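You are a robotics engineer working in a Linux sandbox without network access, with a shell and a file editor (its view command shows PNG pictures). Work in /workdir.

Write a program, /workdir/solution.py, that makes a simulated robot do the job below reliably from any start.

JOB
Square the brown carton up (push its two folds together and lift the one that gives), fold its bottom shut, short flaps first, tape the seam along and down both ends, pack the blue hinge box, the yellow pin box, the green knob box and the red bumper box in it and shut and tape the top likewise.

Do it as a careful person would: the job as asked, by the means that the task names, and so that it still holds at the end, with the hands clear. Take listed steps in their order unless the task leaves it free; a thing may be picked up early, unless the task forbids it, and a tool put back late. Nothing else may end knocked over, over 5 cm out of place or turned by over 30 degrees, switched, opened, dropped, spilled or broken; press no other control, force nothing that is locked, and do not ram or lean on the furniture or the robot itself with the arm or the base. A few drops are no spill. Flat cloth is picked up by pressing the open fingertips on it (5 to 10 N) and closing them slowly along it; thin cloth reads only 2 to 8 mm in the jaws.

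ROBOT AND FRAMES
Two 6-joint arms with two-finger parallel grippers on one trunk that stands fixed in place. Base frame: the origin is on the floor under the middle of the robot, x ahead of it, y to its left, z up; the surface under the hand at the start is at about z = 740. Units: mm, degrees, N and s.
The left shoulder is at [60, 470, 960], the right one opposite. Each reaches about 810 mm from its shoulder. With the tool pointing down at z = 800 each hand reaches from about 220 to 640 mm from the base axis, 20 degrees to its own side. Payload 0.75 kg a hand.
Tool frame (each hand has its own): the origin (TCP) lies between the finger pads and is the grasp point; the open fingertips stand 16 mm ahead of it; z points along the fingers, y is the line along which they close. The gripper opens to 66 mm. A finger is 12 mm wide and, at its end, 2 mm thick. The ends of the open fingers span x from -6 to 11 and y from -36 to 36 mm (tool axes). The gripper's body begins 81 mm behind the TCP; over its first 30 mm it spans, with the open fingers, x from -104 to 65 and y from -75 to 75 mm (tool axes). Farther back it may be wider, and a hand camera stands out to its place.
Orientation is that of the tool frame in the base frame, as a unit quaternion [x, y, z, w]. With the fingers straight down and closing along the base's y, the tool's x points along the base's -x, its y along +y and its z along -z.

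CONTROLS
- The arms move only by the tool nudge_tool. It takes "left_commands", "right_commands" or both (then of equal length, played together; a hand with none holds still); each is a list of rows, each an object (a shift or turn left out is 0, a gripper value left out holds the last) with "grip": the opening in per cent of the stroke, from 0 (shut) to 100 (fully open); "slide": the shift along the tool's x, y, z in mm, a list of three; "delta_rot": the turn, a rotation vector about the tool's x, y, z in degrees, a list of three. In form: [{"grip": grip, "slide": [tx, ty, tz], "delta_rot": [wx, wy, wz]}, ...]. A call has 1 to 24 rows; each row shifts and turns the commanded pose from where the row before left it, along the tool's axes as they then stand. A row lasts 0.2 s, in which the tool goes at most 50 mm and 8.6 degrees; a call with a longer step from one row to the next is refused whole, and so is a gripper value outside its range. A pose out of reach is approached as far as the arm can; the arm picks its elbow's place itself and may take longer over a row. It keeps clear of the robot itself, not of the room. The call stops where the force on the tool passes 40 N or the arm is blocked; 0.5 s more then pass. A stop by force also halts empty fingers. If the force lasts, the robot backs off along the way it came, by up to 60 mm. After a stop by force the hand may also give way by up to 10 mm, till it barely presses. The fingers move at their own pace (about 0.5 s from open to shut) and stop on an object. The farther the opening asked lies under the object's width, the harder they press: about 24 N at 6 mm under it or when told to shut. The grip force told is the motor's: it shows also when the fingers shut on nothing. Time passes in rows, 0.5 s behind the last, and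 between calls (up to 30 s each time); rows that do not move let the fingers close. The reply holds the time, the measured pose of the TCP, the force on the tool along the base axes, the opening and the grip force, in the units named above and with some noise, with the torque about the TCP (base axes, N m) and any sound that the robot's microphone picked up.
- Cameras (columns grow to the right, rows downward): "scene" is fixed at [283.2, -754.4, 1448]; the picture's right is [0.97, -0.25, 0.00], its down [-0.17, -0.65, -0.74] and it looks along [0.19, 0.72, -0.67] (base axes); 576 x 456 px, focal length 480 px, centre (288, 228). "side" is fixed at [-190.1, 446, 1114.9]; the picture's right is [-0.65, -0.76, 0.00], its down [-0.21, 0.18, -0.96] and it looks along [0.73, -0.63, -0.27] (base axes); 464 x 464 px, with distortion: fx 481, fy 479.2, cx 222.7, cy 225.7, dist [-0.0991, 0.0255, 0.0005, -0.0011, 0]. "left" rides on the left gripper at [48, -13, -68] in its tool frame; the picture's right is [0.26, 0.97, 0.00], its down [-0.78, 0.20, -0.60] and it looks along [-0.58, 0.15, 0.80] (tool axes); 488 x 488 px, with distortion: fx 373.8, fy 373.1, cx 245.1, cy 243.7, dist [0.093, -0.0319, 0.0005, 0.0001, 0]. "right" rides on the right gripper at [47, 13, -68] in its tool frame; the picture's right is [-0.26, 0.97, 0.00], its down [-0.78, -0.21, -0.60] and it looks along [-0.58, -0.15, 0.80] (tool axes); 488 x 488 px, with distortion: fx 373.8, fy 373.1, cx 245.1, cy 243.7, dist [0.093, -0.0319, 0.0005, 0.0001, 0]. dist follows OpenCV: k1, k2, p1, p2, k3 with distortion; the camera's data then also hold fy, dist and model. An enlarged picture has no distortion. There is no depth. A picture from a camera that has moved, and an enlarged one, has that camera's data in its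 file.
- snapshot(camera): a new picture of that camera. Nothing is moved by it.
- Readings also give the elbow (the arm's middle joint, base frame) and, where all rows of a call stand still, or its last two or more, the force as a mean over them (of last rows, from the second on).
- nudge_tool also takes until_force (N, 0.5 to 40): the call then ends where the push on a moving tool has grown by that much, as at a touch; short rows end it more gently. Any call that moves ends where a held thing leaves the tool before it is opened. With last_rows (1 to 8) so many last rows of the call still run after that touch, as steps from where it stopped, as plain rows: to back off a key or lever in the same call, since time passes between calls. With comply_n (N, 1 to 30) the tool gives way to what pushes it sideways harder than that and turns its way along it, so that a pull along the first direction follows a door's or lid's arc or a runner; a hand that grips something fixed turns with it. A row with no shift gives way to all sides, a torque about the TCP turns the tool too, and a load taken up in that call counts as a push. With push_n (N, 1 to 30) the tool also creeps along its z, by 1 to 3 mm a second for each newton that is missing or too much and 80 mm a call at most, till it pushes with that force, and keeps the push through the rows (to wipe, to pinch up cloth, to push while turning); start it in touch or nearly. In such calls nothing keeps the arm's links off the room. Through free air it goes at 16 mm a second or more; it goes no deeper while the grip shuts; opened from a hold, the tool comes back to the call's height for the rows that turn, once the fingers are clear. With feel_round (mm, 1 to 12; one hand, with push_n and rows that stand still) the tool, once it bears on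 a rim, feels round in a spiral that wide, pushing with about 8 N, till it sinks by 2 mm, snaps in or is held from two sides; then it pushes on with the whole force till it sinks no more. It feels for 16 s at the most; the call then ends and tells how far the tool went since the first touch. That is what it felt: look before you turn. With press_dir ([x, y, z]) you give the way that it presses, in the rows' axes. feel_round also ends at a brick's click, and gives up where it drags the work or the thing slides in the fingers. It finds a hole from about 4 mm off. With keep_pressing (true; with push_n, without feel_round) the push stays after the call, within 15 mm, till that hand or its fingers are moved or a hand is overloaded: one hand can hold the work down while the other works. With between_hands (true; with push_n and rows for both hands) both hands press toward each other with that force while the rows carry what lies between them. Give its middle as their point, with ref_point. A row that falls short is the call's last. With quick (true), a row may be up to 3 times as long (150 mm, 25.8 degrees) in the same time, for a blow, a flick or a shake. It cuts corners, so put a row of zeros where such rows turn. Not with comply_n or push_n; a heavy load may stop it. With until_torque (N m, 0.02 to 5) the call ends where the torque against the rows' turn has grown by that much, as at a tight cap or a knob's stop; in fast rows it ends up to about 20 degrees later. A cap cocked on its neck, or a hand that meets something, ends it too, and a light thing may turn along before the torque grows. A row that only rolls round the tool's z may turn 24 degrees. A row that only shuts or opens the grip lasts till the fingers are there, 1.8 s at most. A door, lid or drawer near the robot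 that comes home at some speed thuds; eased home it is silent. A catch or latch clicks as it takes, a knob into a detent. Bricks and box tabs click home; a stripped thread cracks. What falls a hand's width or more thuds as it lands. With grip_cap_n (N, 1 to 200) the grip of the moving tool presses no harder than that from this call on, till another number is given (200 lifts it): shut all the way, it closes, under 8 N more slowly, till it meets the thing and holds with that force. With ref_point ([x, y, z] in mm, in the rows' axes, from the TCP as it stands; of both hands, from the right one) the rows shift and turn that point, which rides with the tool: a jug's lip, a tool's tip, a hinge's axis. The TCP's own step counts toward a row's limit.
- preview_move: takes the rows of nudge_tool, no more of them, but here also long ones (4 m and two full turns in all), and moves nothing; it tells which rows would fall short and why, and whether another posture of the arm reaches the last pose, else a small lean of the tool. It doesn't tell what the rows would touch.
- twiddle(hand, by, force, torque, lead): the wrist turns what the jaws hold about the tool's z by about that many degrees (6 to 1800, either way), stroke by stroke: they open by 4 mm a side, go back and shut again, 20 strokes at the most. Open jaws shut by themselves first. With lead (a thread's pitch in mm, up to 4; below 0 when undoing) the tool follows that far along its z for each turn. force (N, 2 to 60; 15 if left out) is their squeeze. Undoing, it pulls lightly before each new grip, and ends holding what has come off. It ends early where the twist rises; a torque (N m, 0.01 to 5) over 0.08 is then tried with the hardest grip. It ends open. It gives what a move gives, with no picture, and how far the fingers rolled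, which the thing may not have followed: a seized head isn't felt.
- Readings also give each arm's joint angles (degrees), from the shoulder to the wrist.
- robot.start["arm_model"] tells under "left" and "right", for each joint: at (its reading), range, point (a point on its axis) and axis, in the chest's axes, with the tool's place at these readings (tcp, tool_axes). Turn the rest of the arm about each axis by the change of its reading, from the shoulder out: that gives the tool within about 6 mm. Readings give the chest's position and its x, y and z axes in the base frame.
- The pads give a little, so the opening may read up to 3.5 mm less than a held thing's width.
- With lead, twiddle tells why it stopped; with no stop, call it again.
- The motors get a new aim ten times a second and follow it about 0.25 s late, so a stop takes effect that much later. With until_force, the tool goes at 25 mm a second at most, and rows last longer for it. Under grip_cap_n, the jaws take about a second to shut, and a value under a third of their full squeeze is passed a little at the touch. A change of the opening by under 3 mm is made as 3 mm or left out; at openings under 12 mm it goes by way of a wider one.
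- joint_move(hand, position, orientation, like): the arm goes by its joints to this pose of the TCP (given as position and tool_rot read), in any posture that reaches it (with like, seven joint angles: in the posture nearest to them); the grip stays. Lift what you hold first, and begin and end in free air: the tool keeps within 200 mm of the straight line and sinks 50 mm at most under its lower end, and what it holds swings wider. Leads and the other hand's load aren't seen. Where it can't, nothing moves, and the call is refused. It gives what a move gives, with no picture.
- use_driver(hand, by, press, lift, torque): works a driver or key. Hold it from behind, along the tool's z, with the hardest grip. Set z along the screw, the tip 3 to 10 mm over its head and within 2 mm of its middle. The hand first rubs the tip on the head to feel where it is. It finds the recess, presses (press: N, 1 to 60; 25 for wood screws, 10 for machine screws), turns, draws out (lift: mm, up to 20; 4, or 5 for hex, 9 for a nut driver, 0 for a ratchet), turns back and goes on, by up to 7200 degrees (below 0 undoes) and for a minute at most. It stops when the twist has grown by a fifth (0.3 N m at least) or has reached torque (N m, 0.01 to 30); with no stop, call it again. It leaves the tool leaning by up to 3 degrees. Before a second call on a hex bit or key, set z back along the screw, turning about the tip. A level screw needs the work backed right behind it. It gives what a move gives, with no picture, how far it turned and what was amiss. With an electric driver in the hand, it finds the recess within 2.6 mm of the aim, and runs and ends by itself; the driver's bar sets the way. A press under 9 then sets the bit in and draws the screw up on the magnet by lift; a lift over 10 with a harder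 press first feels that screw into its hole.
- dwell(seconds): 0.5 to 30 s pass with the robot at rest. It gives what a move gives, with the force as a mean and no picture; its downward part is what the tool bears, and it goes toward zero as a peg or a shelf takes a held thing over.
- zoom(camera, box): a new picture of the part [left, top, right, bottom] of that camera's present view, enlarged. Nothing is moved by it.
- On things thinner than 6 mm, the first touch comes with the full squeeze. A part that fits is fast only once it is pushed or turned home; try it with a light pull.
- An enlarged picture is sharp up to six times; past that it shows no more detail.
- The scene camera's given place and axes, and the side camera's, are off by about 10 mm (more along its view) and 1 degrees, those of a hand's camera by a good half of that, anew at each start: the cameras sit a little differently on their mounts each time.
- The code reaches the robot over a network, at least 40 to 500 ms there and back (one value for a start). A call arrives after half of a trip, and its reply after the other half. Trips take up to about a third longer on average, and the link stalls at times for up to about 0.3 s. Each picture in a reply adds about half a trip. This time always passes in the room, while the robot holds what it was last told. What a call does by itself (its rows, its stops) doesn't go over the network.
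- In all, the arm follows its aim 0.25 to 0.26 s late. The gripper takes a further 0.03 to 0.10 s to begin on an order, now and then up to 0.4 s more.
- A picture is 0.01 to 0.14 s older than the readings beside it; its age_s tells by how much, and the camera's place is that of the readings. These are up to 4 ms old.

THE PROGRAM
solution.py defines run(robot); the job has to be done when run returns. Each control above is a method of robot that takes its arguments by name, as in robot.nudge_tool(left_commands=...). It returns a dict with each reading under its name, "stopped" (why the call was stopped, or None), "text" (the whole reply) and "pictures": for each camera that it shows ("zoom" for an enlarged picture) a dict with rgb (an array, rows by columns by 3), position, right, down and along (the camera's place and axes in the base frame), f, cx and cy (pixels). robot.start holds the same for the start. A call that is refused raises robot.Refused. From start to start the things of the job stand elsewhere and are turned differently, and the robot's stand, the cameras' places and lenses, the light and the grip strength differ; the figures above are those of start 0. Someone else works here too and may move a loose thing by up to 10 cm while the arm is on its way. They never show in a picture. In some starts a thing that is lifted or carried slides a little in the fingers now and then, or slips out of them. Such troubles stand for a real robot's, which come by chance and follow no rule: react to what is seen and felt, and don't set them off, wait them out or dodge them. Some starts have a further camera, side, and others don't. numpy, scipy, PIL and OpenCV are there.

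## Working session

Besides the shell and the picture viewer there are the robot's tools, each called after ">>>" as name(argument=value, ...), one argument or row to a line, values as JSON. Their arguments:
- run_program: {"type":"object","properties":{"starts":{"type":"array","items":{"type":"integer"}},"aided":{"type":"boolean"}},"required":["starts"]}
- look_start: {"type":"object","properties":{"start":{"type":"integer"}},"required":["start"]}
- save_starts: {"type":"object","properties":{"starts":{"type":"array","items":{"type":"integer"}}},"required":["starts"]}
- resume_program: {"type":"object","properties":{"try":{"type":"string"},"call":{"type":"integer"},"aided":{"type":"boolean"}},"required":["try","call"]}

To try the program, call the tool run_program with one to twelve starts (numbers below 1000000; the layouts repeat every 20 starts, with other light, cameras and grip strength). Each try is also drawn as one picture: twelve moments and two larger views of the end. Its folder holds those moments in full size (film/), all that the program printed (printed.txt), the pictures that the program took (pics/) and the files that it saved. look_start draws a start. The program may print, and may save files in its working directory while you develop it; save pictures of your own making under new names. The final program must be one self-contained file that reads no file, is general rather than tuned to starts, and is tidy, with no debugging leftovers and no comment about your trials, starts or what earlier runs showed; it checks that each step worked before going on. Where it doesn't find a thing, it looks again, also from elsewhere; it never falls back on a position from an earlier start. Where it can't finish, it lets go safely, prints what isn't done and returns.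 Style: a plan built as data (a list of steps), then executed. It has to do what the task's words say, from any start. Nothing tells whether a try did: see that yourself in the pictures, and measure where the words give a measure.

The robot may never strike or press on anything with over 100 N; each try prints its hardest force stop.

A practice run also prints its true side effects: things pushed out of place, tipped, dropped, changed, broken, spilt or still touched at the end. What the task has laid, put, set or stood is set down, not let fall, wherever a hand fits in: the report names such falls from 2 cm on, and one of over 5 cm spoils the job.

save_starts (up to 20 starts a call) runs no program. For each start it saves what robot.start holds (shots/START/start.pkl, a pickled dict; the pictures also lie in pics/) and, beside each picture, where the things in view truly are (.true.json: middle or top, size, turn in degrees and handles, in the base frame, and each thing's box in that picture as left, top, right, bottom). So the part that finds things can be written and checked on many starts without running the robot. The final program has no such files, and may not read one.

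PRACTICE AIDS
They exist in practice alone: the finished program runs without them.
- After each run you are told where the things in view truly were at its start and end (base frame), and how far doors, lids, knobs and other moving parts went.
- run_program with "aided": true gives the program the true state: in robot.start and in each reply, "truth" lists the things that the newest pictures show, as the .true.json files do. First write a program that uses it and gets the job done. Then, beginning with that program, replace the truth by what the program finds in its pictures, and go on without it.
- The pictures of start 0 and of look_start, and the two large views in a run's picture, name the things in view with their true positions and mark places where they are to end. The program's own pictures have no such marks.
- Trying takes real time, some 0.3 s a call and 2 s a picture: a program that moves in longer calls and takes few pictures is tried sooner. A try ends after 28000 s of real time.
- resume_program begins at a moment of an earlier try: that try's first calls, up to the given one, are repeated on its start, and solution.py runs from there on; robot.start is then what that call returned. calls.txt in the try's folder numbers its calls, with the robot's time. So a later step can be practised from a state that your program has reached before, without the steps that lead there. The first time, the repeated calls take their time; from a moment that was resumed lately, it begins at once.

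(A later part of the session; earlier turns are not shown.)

>>> run_program(
  starts=[7,9,16,1,3,5,6,10,11,12],
  aided=true,
)

```text
start 7: the program ran to its end; ended at 1320 s after 763 calls; force stops 0; side effects: none; picture: runs/093_start7/film.png
truly, at the start (base frame, mm): brown carton middle [435.0, -149.0, 742.0], turned -89.0 degrees; blue hinge box middle [399.0, 187.0, 769.0], turned -92.0 degrees; brown carton inside top [391.0, -150.0, 828.0], turned -89.0 degrees; yellow pin box middle [395.0, 73.0, 764.0], turned -92.0 degrees; green knob box middle [489.0, 184.0, 769.0], turned -92.0 degrees; red bumper box middle [485.0, 69.0, 761.0], turned -92.0 degrees; spares board middle [442.0, 131.0, 744.0], turned -92.0 degrees; brown carton front bottom flap middle [342.0, -150.0, 742.0], turned to 0.0 degrees (shut 90.0, open 0.0); brown carton left bottom flap middle [345.0, -115.0, 749.0], turned to 0.0 degrees (shut 90.0, open 0.0); brown carton left wall middle [435.0, -114.0, 749.0], turned to 2.0 degrees (shut 90.0, open 0.0); brown carton back bottom flap middle [344.0, -320.0, 752.0], turned to 0.0 degrees (shut 90.0, open 0.0); brown carton back wall middle [437.0, -319.0, 752.0], turned to 178.0 degrees (shut 90.0, open 0.0); brown carton right bottom flap middle [348.0, -355.0, 745.0], turned to -0.0 degrees (shut 90.0, open 0.0); brown carton left top flap middle [525.0, -113.0, 749.0], turned to 0.0 degrees (shut 90.0, open 0.0); brown carton front top flap middle [529.0, -148.0, 742.0], turned to 0.0 degrees (shut 90.0, open 0.0); brown carton right wall middle [438.0, -354.0, 745.0], turned to 2.0 degrees (shut 90.0, open 0.0)
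truly, at the end (base frame, mm): brown carton middle [451.0, -153.0, 792.0], turned -50.0 degrees; blue hinge box middle [399.0, -166.0, 766.0], turned -49.0 degrees; brown carton inside top [385.0, -209.0, 748.0], turned -50.0 degrees; yellow pin box middle [394.0, -286.0, 762.0], turned -43.0 degrees; green knob box middle [350.0, -208.0, 766.0], turned -51.0 degrees; red bumper box middle [452.0, -240.0, 760.0], turned -50.0 degrees; red tape gun middle [482.0, -566.0, 769.0], turned 0.0 degrees; spares board middle [442.0, 131.0, 744.0], turned -92.0 degrees
truly, parts that move: brown carton front bottom flap turns from 90 (shut) to 0 (open) degrees: 0 at the start, -0.8 to 90.3 on the way, 90 at the end; brown carton left bottom flap turns from 90 (shut) to 0 (open) degrees: 0 at the start, 0 to 132.4 on the way, 89.7 at the end; brown carton left wall turns from 90 (shut) to 0 (open) degrees: 2 at the start, 2 to 135 on the way, 87.8 at the end; brown carton back bottom flap turns from 90 (shut) to 0 (open) degrees: 0 at the start, -1 to 90.5 on the way, 90 at the end; brown carton back wall turns from 90 (shut) to 0 (open) degrees: 178 at the start, 45 to 178 on the way, 92.2 at the end; brown carton right bottom flap turns from 90 (shut) to 0 (open) degrees: -0 at the start, -0 to 132.4 on the way, 89.7 at the end; brown carton left top flap turns from 90 (shut) to 0 (open) degrees: 0 at the start, 0 to 125.2 on the way, 90 at the end; brown carton front top flap turns from 90 (shut) to 0 (open) degrees: 0 at the start, -3.6 to 90.3 on the way, 90.3 at the end
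   #508 STOPPED: stopped in row 4 (right hand): the held thing left the tool; the commanded pose is now the measured one
Could not pack the green knob box: stopped in row 4 (right hand): the held thing left the tool; the commanded pose is now the measured one.
Done: the carton is packed and taped at both ends.
end 763

start 9: the program ran to its end; ended at 1407 s after 735 calls; force stops 0; side effects: none; picture: runs/093_start9/film.png
truly, at the start (base frame, mm): brown carton middle [419.0, -130.0, 742.0], turned -91.0 degrees; blue hinge box middle [395.0, 188.0, 769.0], turned -91.0 degrees; brown carton inside top [375.0, -129.0, 828.0], turned -91.0 degrees; yellow pin box middle [392.0, 73.0, 764.0], turned -91.0 degrees; green knob box middle [484.0, 186.0, 769.0], turned -91.0 degrees; red bumper box middle [482.0, 71.0, 761.0], turned -91.0 degrees; brown carton left bottom flap middle [330.0, -93.0, 749.0], turned to 0.0 degrees (shut 90.0, open 0.0); brown carton front bottom flap middle [326.0, -128.0, 742.0], turned to 0.0 degrees (shut 90.0, open 0.0); brown carton left wall middle [420.0, -95.0, 749.0], turned to 2.0 degrees (shut 90.0, open 0.0); brown carton back bottom flap middle [322.0, -298.0, 752.0], turned to 0.0 degrees (shut 90.0, open 0.0); brown carton left top flap middle [510.0, -96.0, 749.0], turned to 0.0 degrees (shut 90.0, open 0.0); brown carton back wall middle [416.0, -300.0, 752.0], turned to 178.0 degrees (shut 90.0, open 0.0); brown carton front top flap middle [513.0, -132.0, 742.0], turned to 0.0 degrees (shut 90.0, open 0.0); brown carton right bottom flap middle [325.0, -333.0, 745.0], turned to -0.0 degrees (shut 90.0, open 0.0); brown carton right wall middle [415.0, -335.0, 745.0], turned to 2.0 degrees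 (shut 90.0, open 0.0); brown carton back top flap middle [510.0, -301.0, 752.0], turned to 0.0 degrees (shut 90.0, open 0.0)
truly, at the end (base frame, mm): brown carton middle [458.0, -148.0, 792.0], turned -50.0 degrees; blue hinge box middle [401.0, -165.0, 766.0], turned -48.0 degrees; brown carton inside top [392.0, -204.0, 748.0], turned -50.0 degrees; yellow pin box middle [400.0, -282.0, 762.0], turned -43.0 degrees; green knob box middle [353.0, -212.0, 766.0], turned -51.0 degrees; red bumper box middle [453.0, -235.0, 760.0], turned -49.0 degrees; red tape gun middle [495.0, -612.0, 769.0], turned 32.0 degrees; brown carton right top flap middle [443.0, -267.0, 839.0], turned to 90.0 degrees (shut 90.0, open 0.0); brown carton right wall middle [472.0, -299.0, 792.0], turned to 88.3 degrees (shut 90.0, open 0.0); brown carton back top flap middle [362.0, -236.0, 843.0], turned to 90.2 degrees (shut 90.0, open 0.0); carton leaflet middle [711.0, -227.0, 873.0], turned -95.0 degrees; brown carton front top flap middle [425.0, -176.0, 843.0], turned to 90.3 degrees (shut 90.0, open 0.0); brown carton back wall middle [329.0, -264.0, 792.0], turned to 91.7 degrees (shut 90.0, open 0.0); spares board middle [438.0, 132.0, 744.0], turned -91.0 degrees; brown carton back bottom flap middle [362.0, -236.0, 742.0], turned to 90.0 degrees (shut 90.0, open 0.0)
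truly, parts that move: brown carton left bottom flap turns from 90 (shut) to 0 (open) degrees: 0 at the start, 0 to 129.6 on the way, 89.7 at the end; brown carton front bottom flap turns from 90 (shut) to 0 (open) degrees: 0 at the start, -0.5 to 90.3 on the way, 90 at the end; brown carton left wall turns from 90 (shut) to 0 (open) degrees: 2 at the start, 2 to 135 on the way, 88.3 at the end; brown carton back bottom flap turns from 90 (shut) to 0 (open) degrees: 0 at the start, -0.8 to 90.5 on the way, 90 at the end; brown carton left top flap turns from 90 (shut) to 0 (open) degrees: 0 at the start, -0.4 to 125.2 on the way, 90 at the end; brown carton back wall turns from 90 (shut) to 0 (open) degrees: 178 at the start, 45 to 178 on the way, 91.7 at the end; brown carton front top flap turns from 90 (shut) to 0 (open) degrees: 0 at the start, -3.8 to 90.4 on the way, 90.3 at the end; brown carton right bottom flap turns from 90 (shut) to 0 (open) degrees: -0 at the start, -0 to 132.8 on the way, 89.7 at the end
Done: the carton is packed and taped at both ends.
end 735 [393, -206, 792] yaw130 k-2 u[90, 90, 90, 90]

start 16: the program ran to its end; ended at 1299 s after 746 calls; force stops 0; side effects: none; picture: runs/093_start16/film.png
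truly, at the start (base frame, mm): brown carton middle [463.0, -189.0, 742.0], turned -83.0 degrees; blue hinge box middle [356.0, 166.0, 769.0], turned -69.0 degrees; brown carton inside top [418.0, -194.0, 828.0], turned -83.0 degrees; yellow pin box middle [397.0, 59.0, 764.0], turned -69.0 degrees; green knob box middle [440.0, 199.0, 769.0], turned -69.0 degrees; red bumper box middle [481.0, 92.0, 761.0], turned -69.0 degrees; spares board middle [417.0, 131.0, 744.0], turned -69.0 degrees; brown carton left bottom flap middle [369.0, -164.0, 749.0], turned to 0.0 degrees (shut 90.0, open 0.0); brown carton front bottom flap middle [369.0, -200.0, 742.0], turned to 0.0 degrees (shut 90.0, open 0.0); brown carton left wall middle [459.0, -154.0, 749.0], turned to 2.0 degrees (shut 90.0, open 0.0); brown carton back bottom flap middle [389.0, -368.0, 752.0], turned to 0.0 degrees (shut 90.0, open 0.0); brown carton left top flap middle [548.0, -144.0, 749.0], turned to 0.0 degrees (shut 90.0, open 0.0); brown carton front top flap middle [556.0, -178.0, 742.0], turned to 0.0 degrees (shut 90.0, open 0.0); brown carton back wall middle [482.0, -358.0, 752.0], turned to 178.0 degrees (shut 90.0, open 0.0); brown carton right bottom flap middle [397.0, -403.0, 745.0], turned to -0.0 degrees (shut 90.0, open 0.0); brown carton right wall middle [486.0, -393.0, 745.0], turned to 2.0 degrees (shut 90.0, open 0.0)
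truly, at the end (base frame, mm): brown carton middle [460.0, -147.0, 792.0], turned -49.0 degrees; blue hinge box middle [399.0, -157.0, 767.0], turned -48.0 degrees; brown carton inside top [394.0, -204.0, 748.0], turned -49.0 degrees; yellow pin box middle [406.0, -276.0, 762.0], turned -44.0 degrees; green knob box middle [356.0, -208.0, 766.0], turned -51.0 degrees; red bumper box middle [457.0, -229.0, 760.0], turned -50.0 degrees; red tape gun middle [478.0, -575.0, 769.0], turned 8.0 degrees; brown carton right top flap middle [446.0, -263.0, 839.0], turned to 90.0 degrees (shut 90.0, open 0.0); brown carton right wall middle [474.0, -295.0, 792.0], turned to 90.3 degrees (shut 90.0, open 0.0); brown carton back top flap middle [361.0, -231.0, 843.0], turned to 90.2 degrees (shut 90.0, open 0.0); brown carton front top flap middle [427.0, -175.0, 843.0], turned to 90.3 degrees (shut 90.0, open 0.0); brown carton right bottom flap middle [446.0, -263.0, 745.0], turned to 89.7 degrees (shut 90.0, open 0.0); brown carton back wall middle [328.0, -260.0, 792.0], turned to 89.7 degrees (shut 90.0, open 0.0); carton leaflet middle [732.0, -219.0, 873.0], turned -87.0 degrees; brown carton back bottom flap middle [361.0, -231.0, 742.0], turned to 90.0 degrees (shut 90.0, open 0.0); brown carton left top flap middle [342.0, -144.0, 839.0], turned to 90.0 degrees (shut 90.0, open 0.0)
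truly, parts that move: brown carton left bottom flap turns from 90 (shut) to 0 (open) degrees: 0 at the start, 0 to 128.6 on the way, 89.7 at the end; brown carton front bottom flap turns from 90 (shut) to 0 (open) degrees: 0 at the start, -0.1 to 90.3 on the way, 90 at the end; brown carton left wall turns from 90 (shut) to 0 (open) degrees: 2 at the start, 2 to 135 on the way, 90.3 at the end; brown carton back bottom flap turns from 90 (shut) to 0 (open) degrees: 0 at the start, 0 to 90.4 on the way, 90 at the end; brown carton left top flap turns from 90 (shut) to 0 (open) degrees: 0 at the start, -1.5 to 125.1 on the way, 90 at the end; brown carton front top flap turns from 90 (shut) to 0 (open) degrees: 0 at the start, -3.1 to 90.6 on the way, 90.3 at the end; brown carton back wall turns from 90 (shut) to 0 (open) degrees: 178 at the start, 45 to 178 on the way, 89.7 at the end; brown carton right bottom flap turns from 90 (shut) to 0 (open) degrees: -0 at the start, -0 to 132.6 on the way, 89.7 at the end
   #375 STOPPED: stopped in row 7 (right hand): the held thing left the tool; the commanded pose is now the measured one
Could not pack the blue hinge box: stopped in row 7 (right hand): the held thing left the tool; the commanded pose is now the measured one.
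Done: the carton is packed and taped at both ends.
end 746 [394, -203, 792] yaw131 k0 u[90, 90, 90, 90]

start 1: the program ran to its end; ended at 1365 s after 751 calls; force stops 0; side effects: none; picture: runs/093_start1/film.png
truly, at the start (base frame, mm): brown carton middle [467.0, -139.0, 742.0], turned -100.0 degrees; blue hinge box middle [405.0, 196.0, 769.0], turned -94.0 degrees; brown carton inside top [423.0, -131.0, 828.0], turned -100.0 degrees; yellow pin box middle [397.0, 81.0, 764.0], turned -94.0 degrees; green knob box middle [495.0, 189.0, 769.0], turned -94.0 degrees; red bumper box middle [487.0, 75.0, 761.0], turned -94.0 degrees; brown carton left bottom flap middle [384.0, -89.0, 749.0], turned to 0.0 degrees (shut 90.0, open 0.0); brown carton front bottom flap middle [375.0, -123.0, 742.0], turned to 0.0 degrees (shut 90.0, open 0.0); brown carton left wall middle [473.0, -104.0, 749.0], turned to 2.0 degrees (shut 90.0, open 0.0); brown carton back bottom flap middle [346.0, -290.0, 752.0], turned to 0.0 degrees (shut 90.0, open 0.0); brown carton back wall middle [439.0, -306.0, 752.0], turned to 178.0 degrees (shut 90.0, open 0.0); spares board middle [446.0, 138.0, 744.0], turned -94.0 degrees; brown carton left top flap middle [562.0, -119.0, 749.0], turned to 0.0 degrees (shut 90.0, open 0.0); brown carton front top flap middle [560.0, -154.0, 742.0], turned to 0.0 degrees (shut 90.0, open 0.0); brown carton right bottom flap middle [344.0, -326.0, 745.0], turned to -0.0 degrees (shut 90.0, open 0.0); brown carton right wall middle [433.0, -341.0, 745.0], turned to 2.0 degrees (shut 90.0, open 0.0)
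truly, at the end (base frame, mm): brown carton middle [456.0, -145.0, 792.0], turned -49.0 degrees; blue hinge box middle [390.0, -160.0, 767.0], turned -41.0 degrees; brown carton inside top [390.0, -202.0, 748.0], turned -49.0 degrees; yellow pin box middle [405.0, -279.0, 762.0], turned -43.0 degrees; green knob box middle [351.0, -212.0, 766.0], turned -49.0 degrees; red bumper box middle [456.0, -233.0, 760.0], turned -49.0 degrees; red tape gun middle [483.0, -537.0, 769.0], turned 4.0 degrees; brown carton right wall middle [472.0, -296.0, 792.0], turned to 88.3 degrees (shut 90.0, open 0.0); spares board middle [446.0, 138.0, 744.0], turned -94.0 degrees; brown carton right top flap middle [442.0, -264.0, 839.0], turned to 90.0 degrees (shut 90.0, open 0.0)
truly, parts that move: brown carton left bottom flap turns from 90 (shut) to 0 (open) degrees: 0 at the start, 0 to 125.3 on the way, 89.7 at the end; brown carton front bottom flap turns from 90 (shut) to 0 (open) degrees: 0 at the start, -0.3 to 90.3 on the way, 90 at the end; brown carton left wall turns from 90 (shut) to 0 (open) degrees: 2 at the start, 2 to 135 on the way, 88.3 at the end; brown carton back bottom flap turns from 90 (shut) to 0 (open) degrees: 0 at the start, -0.7 to 90.3 on the way, 90 at the end; brown carton back wall turns from 90 (shut) to 0 (open) degrees: 178 at the start, 45 to 178 on the way, 91.7 at the end; brown carton left top flap turns from 90 (shut) to 0 (open) degrees: 0 at the start, 0 to 125.2 on the way, 90 at the end; brown carton front top flap turns from 90 (shut) to 0 (open) degrees: 0 at the start, -2.9 to 90.3 on the way, 90.3 at the end; brown carton right bottom flap turns from 90 (shut) to 0 (open) degrees: -0 at the start, -0 to 132.6 on the way, 89.7 at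 the end
Done: the carton is packed and taped at both ends.
end 751 [392, -204, 792] yaw131 k-2 u[90, 90, 90, 90]

start 3: the program ran to its end; ended at 1238 s after 733 calls; force stops 0; side effects: none; picture: runs/093_start3/film.png
truly, at the start (base frame, mm): brown carton middle [427.0, -151.0, 742.0], turned -87.0 degrees; blue hinge box middle [378.0, 180.0, 769.0], turned -83.0 degrees; brown carton inside top [382.0, -153.0, 828.0], turned -87.0 degrees; yellow pin box middle [392.0, 66.0, 764.0], turned -83.0 degrees; green knob box middle [467.0, 191.0, 769.0], turned -83.0 degrees; red bumper box middle [481.0, 76.0, 761.0], turned -83.0 degrees; spares board middle [429.0, 131.0, 744.0], turned -83.0 degrees; brown carton left bottom flap middle [336.0, -120.0, 749.0], turned to 0.0 degrees (shut 90.0, open 0.0); brown carton front bottom flap middle [333.0, -155.0, 742.0], turned to 0.0 degrees (shut 90.0, open 0.0); brown carton left wall middle [425.0, -116.0, 749.0], turned to 2.0 degrees (shut 90.0, open 0.0); brown carton back bottom flap middle [341.0, -325.0, 752.0], turned to 0.0 degrees (shut 90.0, open 0.0); brown carton left top flap middle [515.0, -112.0, 749.0], turned to 0.0 degrees (shut 90.0, open 0.0); brown carton back wall middle [435.0, -320.0, 752.0], turned to 178.0 degrees (shut 90.0, open 0.0); brown carton front top flap middle [521.0, -146.0, 742.0], turned to 0.0 degrees (shut 90.0, open 0.0); brown carton right bottom flap middle [347.0, -360.0, 745.0], turned to -0.0 degrees (shut 90.0, open 0.0); brown carton back top flap middle [528.0, -316.0, 752.0], turned to 0.0 degrees (shut 90.0, open 0.0)
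truly, at the end (base frame, mm): brown carton middle [454.0, -145.0, 792.0], turned -49.0 degrees; blue hinge box middle [399.0, -164.0, 766.0], turned -47.0 degrees; brown carton inside top [389.0, -202.0, 748.0], turned -49.0 degrees; yellow pin box middle [401.0, -278.0, 762.0], turned -45.0 degrees; green knob box middle [350.0, -209.0, 766.0], turned -50.0 degrees; red bumper box middle [456.0, -235.0, 760.0], turned -49.0 degrees; red tape gun middle [489.0, -561.0, 769.0], turned 9.0 degrees; brown carton right top flap middle [441.0, -264.0, 839.0], turned to 90.0 degrees (shut 90.0, open 0.0); brown carton right wall middle [469.0, -296.0, 792.0], turned to 88.7 degrees (shut 90.0, open 0.0); brown carton back top flap middle [358.0, -233.0, 843.0], turned to 90.2 degrees (shut 90.0, open 0.0); carton leaflet middle [698.0, -216.0, 873.0], turned -92.0 degrees; brown carton right bottom flap middle [441.0, -264.0, 745.0], turned to 89.7 degrees (shut 90.0, open 0.0); brown carton front top flap middle [422.0, -174.0, 843.0], turned to 90.3 degrees (shut 90.0, open 0.0); brown carton back wall middle [325.0, -262.0, 792.0], turned to 91.3 degrees (shut 90.0, open 0.0); brown carton back bottom flap middle [358.0, -233.0, 742.0], turned to 90.0 degrees (shut 90.0, open 0.0); brown carton left top flap middle [339.0, -144.0, 839.0], turned to 90.0 degrees (shut 90.0, open 0.0)
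truly, parts that move: brown carton left bottom flap turns from 90 (shut) to 0 (open) degrees: 0 at the start, 0 to 127.1 on the way, 89.7 at the end; brown carton front bottom flap turns from 90 (shut) to 0 (open) degrees: 0 at the start, 0 to 90.3 on the way, 90 at the end; brown carton left wall turns from 90 (shut) to 0 (open) degrees: 2 at the start, 2 to 135 on the way, 88.7 at the end; brown carton back bottom flap turns from 90 (shut) to 0 (open) degrees: 0 at the start, -0.2 to 90.4 on the way, 90 at the end; brown carton left top flap turns from 90 (shut) to 0 (open) degrees: 0 at the start, -0.2 to 125.2 on the way, 90 at the end; brown carton back wall turns from 90 (shut) to 0 (open) degrees: 178 at the start, 45 to 178 on the way, 91.3 at the end; brown carton front top flap turns from 90 (shut) to 0 (open) degrees: 0 at the start, -4.5 to 90.4 on the way, 90.3 at the end; brown carton right bottom flap turns from 90 (shut) to 0 (open) degrees: -0 at the start, -0 to 132.2 on the way, 89.7 at the end
Done: the carton is packed and taped at both ends.
end 733 [390, -204, 792] yaw131 k-1 u[90, 90, 90, 90]

start 5: the program ran to its end; ended at 1525 s after 823 calls; force stops 1, the hardest at 40 N; side effects: none; picture: runs/093_start5/film.png
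truly, at the start (base frame, mm): brown carton middle [431.0, -179.0, 742.0], turned -107.0 degrees; blue hinge box middle [412.0, 192.0, 769.0], turned -97.0 degrees; brown carton inside top [388.0, -166.0, 828.0], turned -107.0 degrees; yellow pin box middle [397.0, 78.0, 764.0], turned -97.0 degrees; green knob box middle [502.0, 181.0, 769.0], turned -97.0 degrees; red bumper box middle [487.0, 66.0, 761.0], turned -97.0 degrees; brown carton left bottom flap middle [356.0, -119.0, 749.0], turned to 0.0 degrees (shut 90.0, open 0.0); brown carton front bottom flap middle [341.0, -151.0, 742.0], turned to 0.0 degrees (shut 90.0, open 0.0); spares board middle [450.0, 132.0, 744.0], turned -97.0 degrees; brown carton left wall middle [441.0, -146.0, 749.0], turned to 2.0 degrees (shut 90.0, open 0.0); brown carton back bottom flap middle [291.0, -314.0, 752.0], turned to 0.0 degrees (shut 90.0, open 0.0); brown carton back wall middle [381.0, -342.0, 752.0], turned to 178.0 degrees (shut 90.0, open 0.0); brown carton left top flap middle [527.0, -173.0, 749.0], turned to 0.0 degrees (shut 90.0, open 0.0); brown carton right bottom flap middle [284.0, -348.0, 745.0], turned to -0.0 degrees (shut 90.0, open 0.0); brown carton front top flap middle [521.0, -207.0, 742.0], turned to 0.0 degrees (shut 90.0, open 0.0); brown carton right wall middle [370.0, -375.0, 745.0], turned to 2.0 degrees (shut 90.0, open 0.0)
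truly, at the end (base frame, mm): brown carton middle [457.0, -147.0, 792.0], turned -46.0 degrees; blue hinge box middle [403.0, -165.0, 766.0], turned -47.0 degrees; brown carton inside top [395.0, -207.0, 748.0], turned -46.0 degrees; yellow pin box middle [413.0, -281.0, 762.0], turned -44.0 degrees; green knob box middle [353.0, -212.0, 766.0], turned -47.0 degrees; red bumper box middle [460.0, -230.0, 760.0], turned -47.0 degrees; red tape gun middle [481.0, -564.0, 769.0], turned 1.0 degrees; brown carton right top flap middle [449.0, -266.0, 839.0], turned to 90.0 degrees (shut 90.0, open 0.0); brown carton right wall middle [480.0, -296.0, 792.0], turned to 89.0 degrees (shut 90.0, open 0.0); brown carton back top flap middle [365.0, -239.0, 843.0], turned to 90.2 degrees (shut 90.0, open 0.0); brown carton front top flap middle [426.0, -177.0, 843.0], turned to 90.3 degrees (shut 90.0, open 0.0); brown carton right bottom flap middle [449.0, -266.0, 745.0], turned to 89.7 degrees (shut 90.0, open 0.0); brown carton back wall middle [334.0, -269.0, 792.0], turned to 91.0 degrees (shut 90.0, open 0.0); carton leaflet middle [728.0, -196.0, 873.0], turned -86.0 degrees; brown carton back bottom flap middle [365.0, -239.0, 742.0], turned to 90.0 degrees (shut 90.0, open 0.0); brown carton left top flap middle [342.0, -151.0, 839.0], turned to 90.0 degrees (shut 90.0, open 0.0)
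truly, parts that move: brown carton left bottom flap turns from 90 (shut) to 0 (open) degrees: 0 at the start, 0 to 126 on the way, 89.7 at the end; brown carton front bottom flap turns from 90 (shut) to 0 (open) degrees: 0 at the start, -0.6 to 90.3 on the way, 90 at the end; brown carton left wall turns from 90 (shut) to 0 (open) degrees: 2 at the start, 2 to 135 on the way, 89 at the end; brown carton back bottom flap turns from 90 (shut) to 0 (open) degrees: 0 at the start, -1.1 to 90.4 on the way, 90 at the end; brown carton back wall turns from 90 (shut) to 0 (open) degrees: 178 at the start, 45 to 178 on the way, 91 at the end; brown carton left top flap turns from 90 (shut) to 0 (open) degrees: 0 at the start, 0 to 125.1 on the way, 90 at the end; brown carton right bottom flap turns from 90 (shut) to 0 (open) degrees: -0 at the start, -0 to 132.2 on the way, 89.7 at the end; brown carton front top flap turns from 90 (shut) to 0 (open) degrees: 0 at the start, -2.6 to 90.3 on the way, 90.3 at the end
   #119 STOPPED: stopped in row 5 (left hand): the force on the tool passed its limit at 40 N (the readings are from after the stop); the commanded pose is now the measured one
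Could not square the carton up: stopped in row 5 (left hand): the force on the tool passed its limit at 40 N (the readings are from after the stop); the commanded pose is now the measured one.
Could not stand it on its bottom: the carton has slipped from the hands.
Done: the carton is packed and taped at both ends.
end 823 [396, -208, 792] yaw134 k-1 u[90, 90, 90, 90]

start 6: the program ran to its end; ended at 1304 s after 744 calls; force stops 0; side effects: none; picture: runs/093_start6/film.png
truly, at the start (base frame, mm): brown carton middle [458.0, -142.0, 742.0], turned -89.0 degrees; blue hinge box middle [367.0, 197.0, 769.0], turned -74.0 degrees; brown carton inside top [414.0, -143.0, 828.0], turned -89.0 degrees; yellow pin box middle [398.0, 87.0, 764.0], turned -74.0 degrees; green knob box middle [454.0, 222.0, 769.0], turned -74.0 degrees; red bumper box middle [485.0, 111.0, 761.0], turned -74.0 degrees; brown carton left bottom flap middle [367.0, -109.0, 749.0], turned to 0.0 degrees (shut 90.0, open 0.0); brown carton front bottom flap middle [364.0, -144.0, 742.0], turned to 0.0 degrees (shut 90.0, open 0.0); spares board middle [425.0, 156.0, 744.0], turned -74.0 degrees; brown carton left wall middle [457.0, -107.0, 749.0], turned to 2.0 degrees (shut 90.0, open 0.0); brown carton back bottom flap middle [368.0, -314.0, 752.0], turned to 0.0 degrees (shut 90.0, open 0.0); brown carton right bottom flap middle [373.0, -349.0, 745.0], turned to -0.0 degrees (shut 90.0, open 0.0); brown carton left top flap middle [547.0, -105.0, 749.0], turned to 0.0 degrees (shut 90.0, open 0.0); brown carton back wall middle [462.0, -312.0, 752.0], turned to 178.0 degrees (shut 90.0, open 0.0); brown carton front top flap middle [552.0, -140.0, 742.0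], turned to 0.0 degrees (shut 90.0, open 0.0)
truly, at the end (base frame, mm): brown carton middle [461.0, -143.0, 792.0], turned -49.0 degrees; blue hinge box middle [406.0, -159.0, 766.0], turned -48.0 degrees; brown carton inside top [395.0, -200.0, 748.0], turned -49.0 degrees; yellow pin box middle [408.0, -271.0, 762.0], turned -43.0 degrees; green knob box middle [358.0, -204.0, 766.0], turned -52.0 degrees; red bumper box middle [458.0, -226.0, 760.0], turned -49.0 degrees; red tape gun middle [476.0, -533.0, 769.0], turned 4.0 degrees; spares board middle [425.0, 156.0, 744.0], turned -74.0 degrees; brown carton right wall middle [476.0, -294.0, 792.0], turned to 88.5 degrees (shut 90.0, open 0.0); brown carton right top flap middle [447.0, -262.0, 839.0], turned to 90.0 degrees (shut 90.0, open 0.0)
truly, parts that move: brown carton left bottom flap turns from 90 (shut) to 0 (open) degrees: 0 at the start, 0 to 126 on the way, 89.7 at the end; brown carton front bottom flap turns from 90 (shut) to 0 (open) degrees: 0 at the start, -0.5 to 90.3 on the way, 90 at the end; brown carton left wall turns from 90 (shut) to 0 (open) degrees: 2 at the start, 2 to 135 on the way, 88.5 at the end; brown carton back bottom flap turns from 90 (shut) to 0 (open) degrees: 0 at the start, -1 to 90.3 on the way, 90 at the end; brown carton right bottom flap turns from 90 (shut) to 0 (open) degrees: -0 at the start, -0 to 132.8 on the way, 89.7 at the end; brown carton left top flap turns from 90 (shut) to 0 (open) degrees: 0 at the start, 0 to 125.2 on the way, 90 at the end; brown carton back wall turns from 90 (shut) to 0 (open) degrees: 178 at the start, 45 to 178 on the way, 91.5 at the end; brown carton front top flap turns from 90 (shut) to 0 (open) degrees: 0 at the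 start, -3 to 90.4 on the way, 90.3 at the end
Done: the carton is packed and taped at both ends.
end 744 [397, -201, 792] yaw131 k-2 u[90, 90, 90, 90]

start 10: the program ran to its end; ended at 1458 s after 739 calls; force stops 0; side effects: none; picture: runs/093_start10/film.png
truly, at the start (base frame, mm): brown carton middle [416.0, -170.0, 742.0], turned -76.0 degrees; blue hinge box middle [395.0, 180.0, 769.0], turned -90.0 degrees; brown carton inside top [372.0, -181.0, 828.0], turned -76.0 degrees; yellow pin box middle [395.0, 65.0, 764.0], turned -90.0 degrees; green knob box middle [485.0, 180.0, 769.0], turned -90.0 degrees; red bumper box middle [485.0, 65.0, 761.0], turned -90.0 degrees; spares board middle [440.0, 125.0, 744.0], turned -90.0 degrees; brown carton left bottom flap middle [320.0, -158.0, 749.0], turned to 0.0 degrees (shut 90.0, open 0.0); brown carton front bottom flap middle [325.0, -193.0, 742.0], turned to 0.0 degrees (shut 90.0, open 0.0); brown carton left wall middle [407.0, -136.0, 749.0], turned to 2.0 degrees (shut 90.0, open 0.0); brown carton left top flap middle [494.0, -114.0, 749.0], turned to 0.0 degrees (shut 90.0, open 0.0); brown carton front top flap middle [507.0, -148.0, 742.0], turned to 0.0 degrees (shut 90.0, open 0.0); brown carton back bottom flap middle [366.0, -358.0, 752.0], turned to 0.0 degrees (shut 90.0, open 0.0); brown carton back wall middle [457.0, -335.0, 752.0], turned to 178.0 degrees (shut 90.0, open 0.0); brown carton right bottom flap middle [378.0, -391.0, 745.0], turned to -0.0 degrees (shut 90.0, open 0.0); brown carton right wall middle [466.0, -369.0, 745.0], turned to 2.0 degrees (shut 90.0, open 0.0)
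truly, at the end (base frame, mm): brown carton middle [460.0, -148.0, 792.0], turned -50.0 degrees; blue hinge box middle [407.0, -162.0, 766.0], turned -50.0 degrees; brown carton inside top [394.0, -204.0, 748.0], turned -50.0 degrees; yellow pin box middle [404.0, -278.0, 762.0], turned -44.0 degrees; green knob box middle [354.0, -208.0, 766.0], turned -51.0 degrees; red bumper box middle [459.0, -232.0, 760.0], turned -50.0 degrees; red tape gun middle [477.0, -566.0, 769.0], turned 0.0 degrees; brown carton right top flap middle [445.0, -267.0, 839.0], turned to 90.0 degrees (shut 90.0, open 0.0); brown carton right wall middle [473.0, -300.0, 792.0], turned to 88.1 degrees (shut 90.0, open 0.0); brown carton back top flap middle [364.0, -236.0, 843.0], turned to 90.2 degrees (shut 90.0, open 0.0); brown carton right bottom flap middle [445.0, -267.0, 745.0], turned to 89.7 degrees (shut 90.0, open 0.0); brown carton front top flap middle [427.0, -176.0, 843.0], turned to 90.3 degrees (shut 90.0, open 0.0); brown carton back wall middle [330.0, -264.0, 792.0], turned to 91.9 degrees (shut 90.0, open 0.0); carton leaflet middle [755.0, -230.0, 873.0], turned -76.0 degrees; brown carton back bottom flap middle [364.0, -236.0, 742.0], turned to 90.0 degrees (shut 90.0, open 0.0); brown carton left top flap middle [346.0, -145.0, 839.0], turned to 90.0 degrees (shut 90.0, open 0.0)
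truly, parts that move: brown carton left bottom flap turns from 90 (shut) to 0 (open) degrees: 0 at the start, 0 to 129.9 on the way, 89.7 at the end; brown carton front bottom flap turns from 90 (shut) to 0 (open) degrees: 0 at the start, -1.3 to 90.3 on the way, 90 at the end; brown carton left wall turns from 90 (shut) to 0 (open) degrees: 2 at the start, 2 to 135 on the way, 88.1 at the end; brown carton left top flap turns from 90 (shut) to 0 (open) degrees: 0 at the start, -0.5 to 125.2 on the way, 90 at the end; brown carton front top flap turns from 90 (shut) to 0 (open) degrees: 0 at the start, -4.4 to 90.4 on the way, 90.3 at the end; brown carton back bottom flap turns from 90 (shut) to 0 (open) degrees: 0 at the start, -1.7 to 90.4 on the way, 90 at the end; brown carton back wall turns from 90 (shut) to 0 (open) degrees: 178 at the start, 45 to 178 on the way, 91.9 at the end; brown carton right bottom flap turns from 90 (shut) to 0 (open) degrees: -0 at the start, -0 to 132 on the way, 89.7 at the end
Done: the carton is packed and taped at both ends.
end 739 [395, -206, 792] yaw130 k-2 u[90, 90, 90, 90]

start 11: the program ran to its end; ended at 1023 s after 535 calls; force stops 0; side effects: yellow pin box was let fall 4 cm into its place; picture: runs/093_start11/film.png
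truly, at the start (base frame, mm): brown carton middle [444.0, -178.0, 742.0], turned -95.0 degrees; blue hinge box middle [395.0, 180.0, 769.0], turned -90.0 degrees; brown carton inside top [400.0, -174.0, 828.0], turned -95.0 degrees; yellow pin box middle [395.0, 65.0, 764.0], turned -90.0 degrees; green knob box middle [485.0, 180.0, 769.0], turned -90.0 degrees; red bumper box middle [485.0, 65.0, 761.0], turned -90.0 degrees; brown carton front bottom flap middle [351.0, -169.0, 742.0], turned to 0.0 degrees (shut 90.0, open 0.0); brown carton left bottom flap middle [358.0, -135.0, 749.0], turned to 0.0 degrees (shut 90.0, open 0.0); brown carton back bottom flap middle [335.0, -338.0, 752.0], turned to 0.0 degrees (shut 90.0, open 0.0); brown carton left wall middle [447.0, -143.0, 749.0], turned to 2.0 degrees (shut 90.0, open 0.0); brown carton back wall middle [429.0, -347.0, 752.0], turned to 178.0 degrees (shut 90.0, open 0.0); spares board middle [440.0, 125.0, 744.0], turned -90.0 degrees; brown carton left top flap middle [537.0, -151.0, 749.0], turned to 0.0 degrees (shut 90.0, open 0.0); brown carton front top flap middle [537.0, -186.0, 742.0], turned to 0.0 degrees (shut 90.0, open 0.0); brown carton back top flap middle [522.0, -355.0, 752.0], turned to 0.0 degrees (shut 90.0, open 0.0)
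truly, at the end (base frame, mm): brown carton middle [461.0, -148.0, 792.0], turned -50.0 degrees; blue hinge box middle [404.0, -162.0, 767.0], turned -49.0 degrees; brown carton inside top [394.0, -203.0, 748.0], turned -50.0 degrees; yellow pin box middle [287.0, 4.0, 755.0], turned -45.0 degrees; green knob box middle [485.0, 180.0, 769.0], turned -90.0 degrees; red bumper box middle [485.0, 65.0, 761.0], turned -90.0 degrees; brown carton left top flap middle [315.0, -108.0, 882.0], turned to 0.0 degrees (shut 90.0, open 0.0); brown carton left wall middle [315.0, -108.0, 792.0], turned to 91.0 degrees (shut 90.0, open 0.0); brown carton left bottom flap middle [342.0, -142.0, 746.0], turned to 89.9 degrees (shut 90.0, open 0.0); brown carton front top flap middle [461.0, -148.0, 886.0], turned to -0.6 degrees (shut 90.0, open 0.0); spares board middle [440.0, 125.0, 744.0], turned -90.0 degrees; brown carton back top flap middle [325.0, -256.0, 886.0], turned to 0.5 degrees (shut 90.0, open 0.0); brown carton front bottom flap middle [427.0, -175.0, 742.0], turned to 90.2 degrees (shut 90.0, open 0.0); brown carton back wall middle [325.0, -256.0, 792.0], turned to 89.0 degrees (shut 90.0, open 0.0); brown carton back bottom flap middle [358.0, -229.0, 742.0], turned to 90.2 degrees (shut 90.0, open 0.0); brown carton right bottom flap middle [444.0, -262.0, 746.0], turned to 89.9 degrees (shut 90.0, open 0.0)
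truly, parts that move: brown carton front bottom flap turns from 90 (shut) to 0 (open) degrees: 0 at the start, -1.1 to 90.3 on the way, 90.2 at the end; brown carton left bottom flap turns from 90 (shut) to 0 (open) degrees: 0 at the start, 0 to 128.5 on the way, 89.9 at the end; brown carton back bottom flap turns from 90 (shut) to 0 (open) degrees: 0 at the start, -1.8 to 90.3 on the way, 90.2 at the end; brown carton left wall turns from 90 (shut) to 0 (open) degrees: 2 at the start, 2 to 135 on the way, 91 at the end; brown carton back wall turns from 90 (shut) to 0 (open) degrees: 178 at the start, 45 to 178 on the way, 89 at the end; brown carton left top flap turns from 90 (shut) to 0 (open) degrees: 0 at the start, 0 to 0 on the way, 0 at the end; brown carton front top flap turns from 90 (shut) to 0 (open) degrees: 0 at the start, -3.2 to 10.9 on the way, -0.6 at the end; brown carton back top flap turns from 90 (shut) to 0 (open) degrees: 0 at the start, -8.7 to 3 on the way, 0.5 at the end
Could not square the carton up: the carton is not to be seen as it should be.
Could not fold the bottom's far flap: the far flap does not fold.
   #455 STOPPED: stopped in row 4 (right hand): the held thing left the tool; the commanded pose is now the measured one
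Could not pack the blue hinge box: stopped in row 4 (right hand): the held thing left the tool; the commanded pose is now the measured one.
   #534 STOPPED: stopped in row 5 (right hand): the held thing left the tool; the commanded pose is now the measured one
Could not pack the yellow pin box: stopped in row 5 (right hand): the held thing left the tool; the commanded pose is now the measured one.
end 535 [393, -202, 792] yaw130 k1 u[0, 0, 0, -1]

start 12: the program ran to its end; ended at 1305 s after 726 calls; force stops 0; side effects: none; picture: runs/093_start12/film.png
truly, at the start (base frame, mm): brown carton middle [465.0, -182.0, 742.0], turned -89.0 degrees; blue hinge box middle [392.0, 183.0, 769.0], turned -87.0 degrees; brown carton inside top [420.0, -183.0, 828.0], turned -89.0 degrees; yellow pin box middle [397.0, 68.0, 764.0], turned -87.0 degrees; green knob box middle [482.0, 187.0, 769.0], turned -87.0 degrees; red bumper box middle [487.0, 72.0, 761.0], turned -87.0 degrees; spares board middle [439.0, 130.0, 744.0], turned -87.0 degrees; brown carton left bottom flap middle [374.0, -149.0, 749.0], turned to 0.0 degrees (shut 90.0, open 0.0); brown carton front bottom flap middle [371.0, -184.0, 742.0], turned to 0.0 degrees (shut 90.0, open 0.0); brown carton left wall middle [464.0, -147.0, 749.0], turned to 2.0 degrees (shut 90.0, open 0.0); brown carton back bottom flap middle [374.0, -354.0, 752.0], turned to 0.0 degrees (shut 90.0, open 0.0); brown carton right bottom flap middle [378.0, -389.0, 745.0], turned to -0.0 degrees (shut 90.0, open 0.0); brown carton back wall middle [468.0, -352.0, 752.0], turned to 178.0 degrees (shut 90.0, open 0.0); brown carton left top flap middle [554.0, -146.0, 749.0], turned to 0.0 degrees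 (shut 90.0, open 0.0); brown carton front top flap middle [558.0, -181.0, 742.0], turned to 0.0 degrees (shut 90.0, open 0.0); brown carton right wall middle [468.0, -388.0, 745.0], turned to 2.0 degrees (shut 90.0, open 0.0)
truly, at the end (base frame, mm): brown carton middle [459.0, -147.0, 792.0], turned -50.0 degrees; blue hinge box middle [404.0, -161.0, 766.0], turned -49.0 degrees; brown carton inside top [393.0, -202.0, 748.0], turned -50.0 degrees; yellow pin box middle [405.0, -275.0, 762.0], turned -44.0 degrees; green knob box middle [358.0, -209.0, 766.0], turned -50.0 degrees; red bumper box middle [460.0, -232.0, 760.0], turned -51.0 degrees; red tape gun middle [486.0, -546.0, 769.0], turned 0.0 degrees; brown carton right top flap middle [444.0, -266.0, 839.0], turned to 90.0 degrees (shut 90.0, open 0.0); brown carton right wall middle [472.0, -298.0, 792.0], turned to 88.1 degrees (shut 90.0, open 0.0); brown carton back top flap middle [363.0, -235.0, 843.0], turned to 90.2 degrees (shut 90.0, open 0.0); brown carton front top flap middle [426.0, -174.0, 843.0], turned to 90.3 degrees (shut 90.0, open 0.0); brown carton right bottom flap middle [444.0, -266.0, 745.0], turned to 89.7 degrees (shut 90.0, open 0.0); carton leaflet middle [729.0, -248.0, 873.0], turned -85.0 degrees; brown carton back wall middle [329.0, -262.0, 792.0], turned to 91.9 degrees (shut 90.0, open 0.0); brown carton back bottom flap middle [363.0, -235.0, 742.0], turned to 90.0 degrees (shut 90.0, open 0.0); brown carton left top flap middle [345.0, -143.0, 839.0], turned to 90.0 degrees (shut 90.0, open 0.0)
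truly, parts that move: brown carton left bottom flap turns from 90 (shut) to 0 (open) degrees: 0 at the start, 0 to 130.4 on the way, 89.7 at the end; brown carton front bottom flap turns from 90 (shut) to 0 (open) degrees: 0 at the start, -0.4 to 90.3 on the way, 90 at the end; brown carton left wall turns from 90 (shut) to 0 (open) degrees: 2 at the start, 2 to 135 on the way, 88.1 at the end; brown carton back bottom flap turns from 90 (shut) to 0 (open) degrees: 0 at the start, -0.6 to 90.4 on the way, 90 at the end; brown carton right bottom flap turns from 90 (shut) to 0 (open) degrees: -0 at the start, -0 to 132.6 on the way, 89.7 at the end; brown carton back wall turns from 90 (shut) to 0 (open) degrees: 178 at the start, 45 to 178 on the way, 91.9 at the end; brown carton left top flap turns from 90 (shut) to 0 (open) degrees: 0 at the start, 0 to 125.2 on the way, 90 at the end; brown carton front top flap turns from 90 (shut) to 0 (open) degrees: 0 at the start, -2.9 to 90.4 on the way, 90.3 at the end
Done: the carton is packed and taped at both ends.
end 726 [394, -204, 792] yaw130 k-2 u[90, 90, 90, 90]
```

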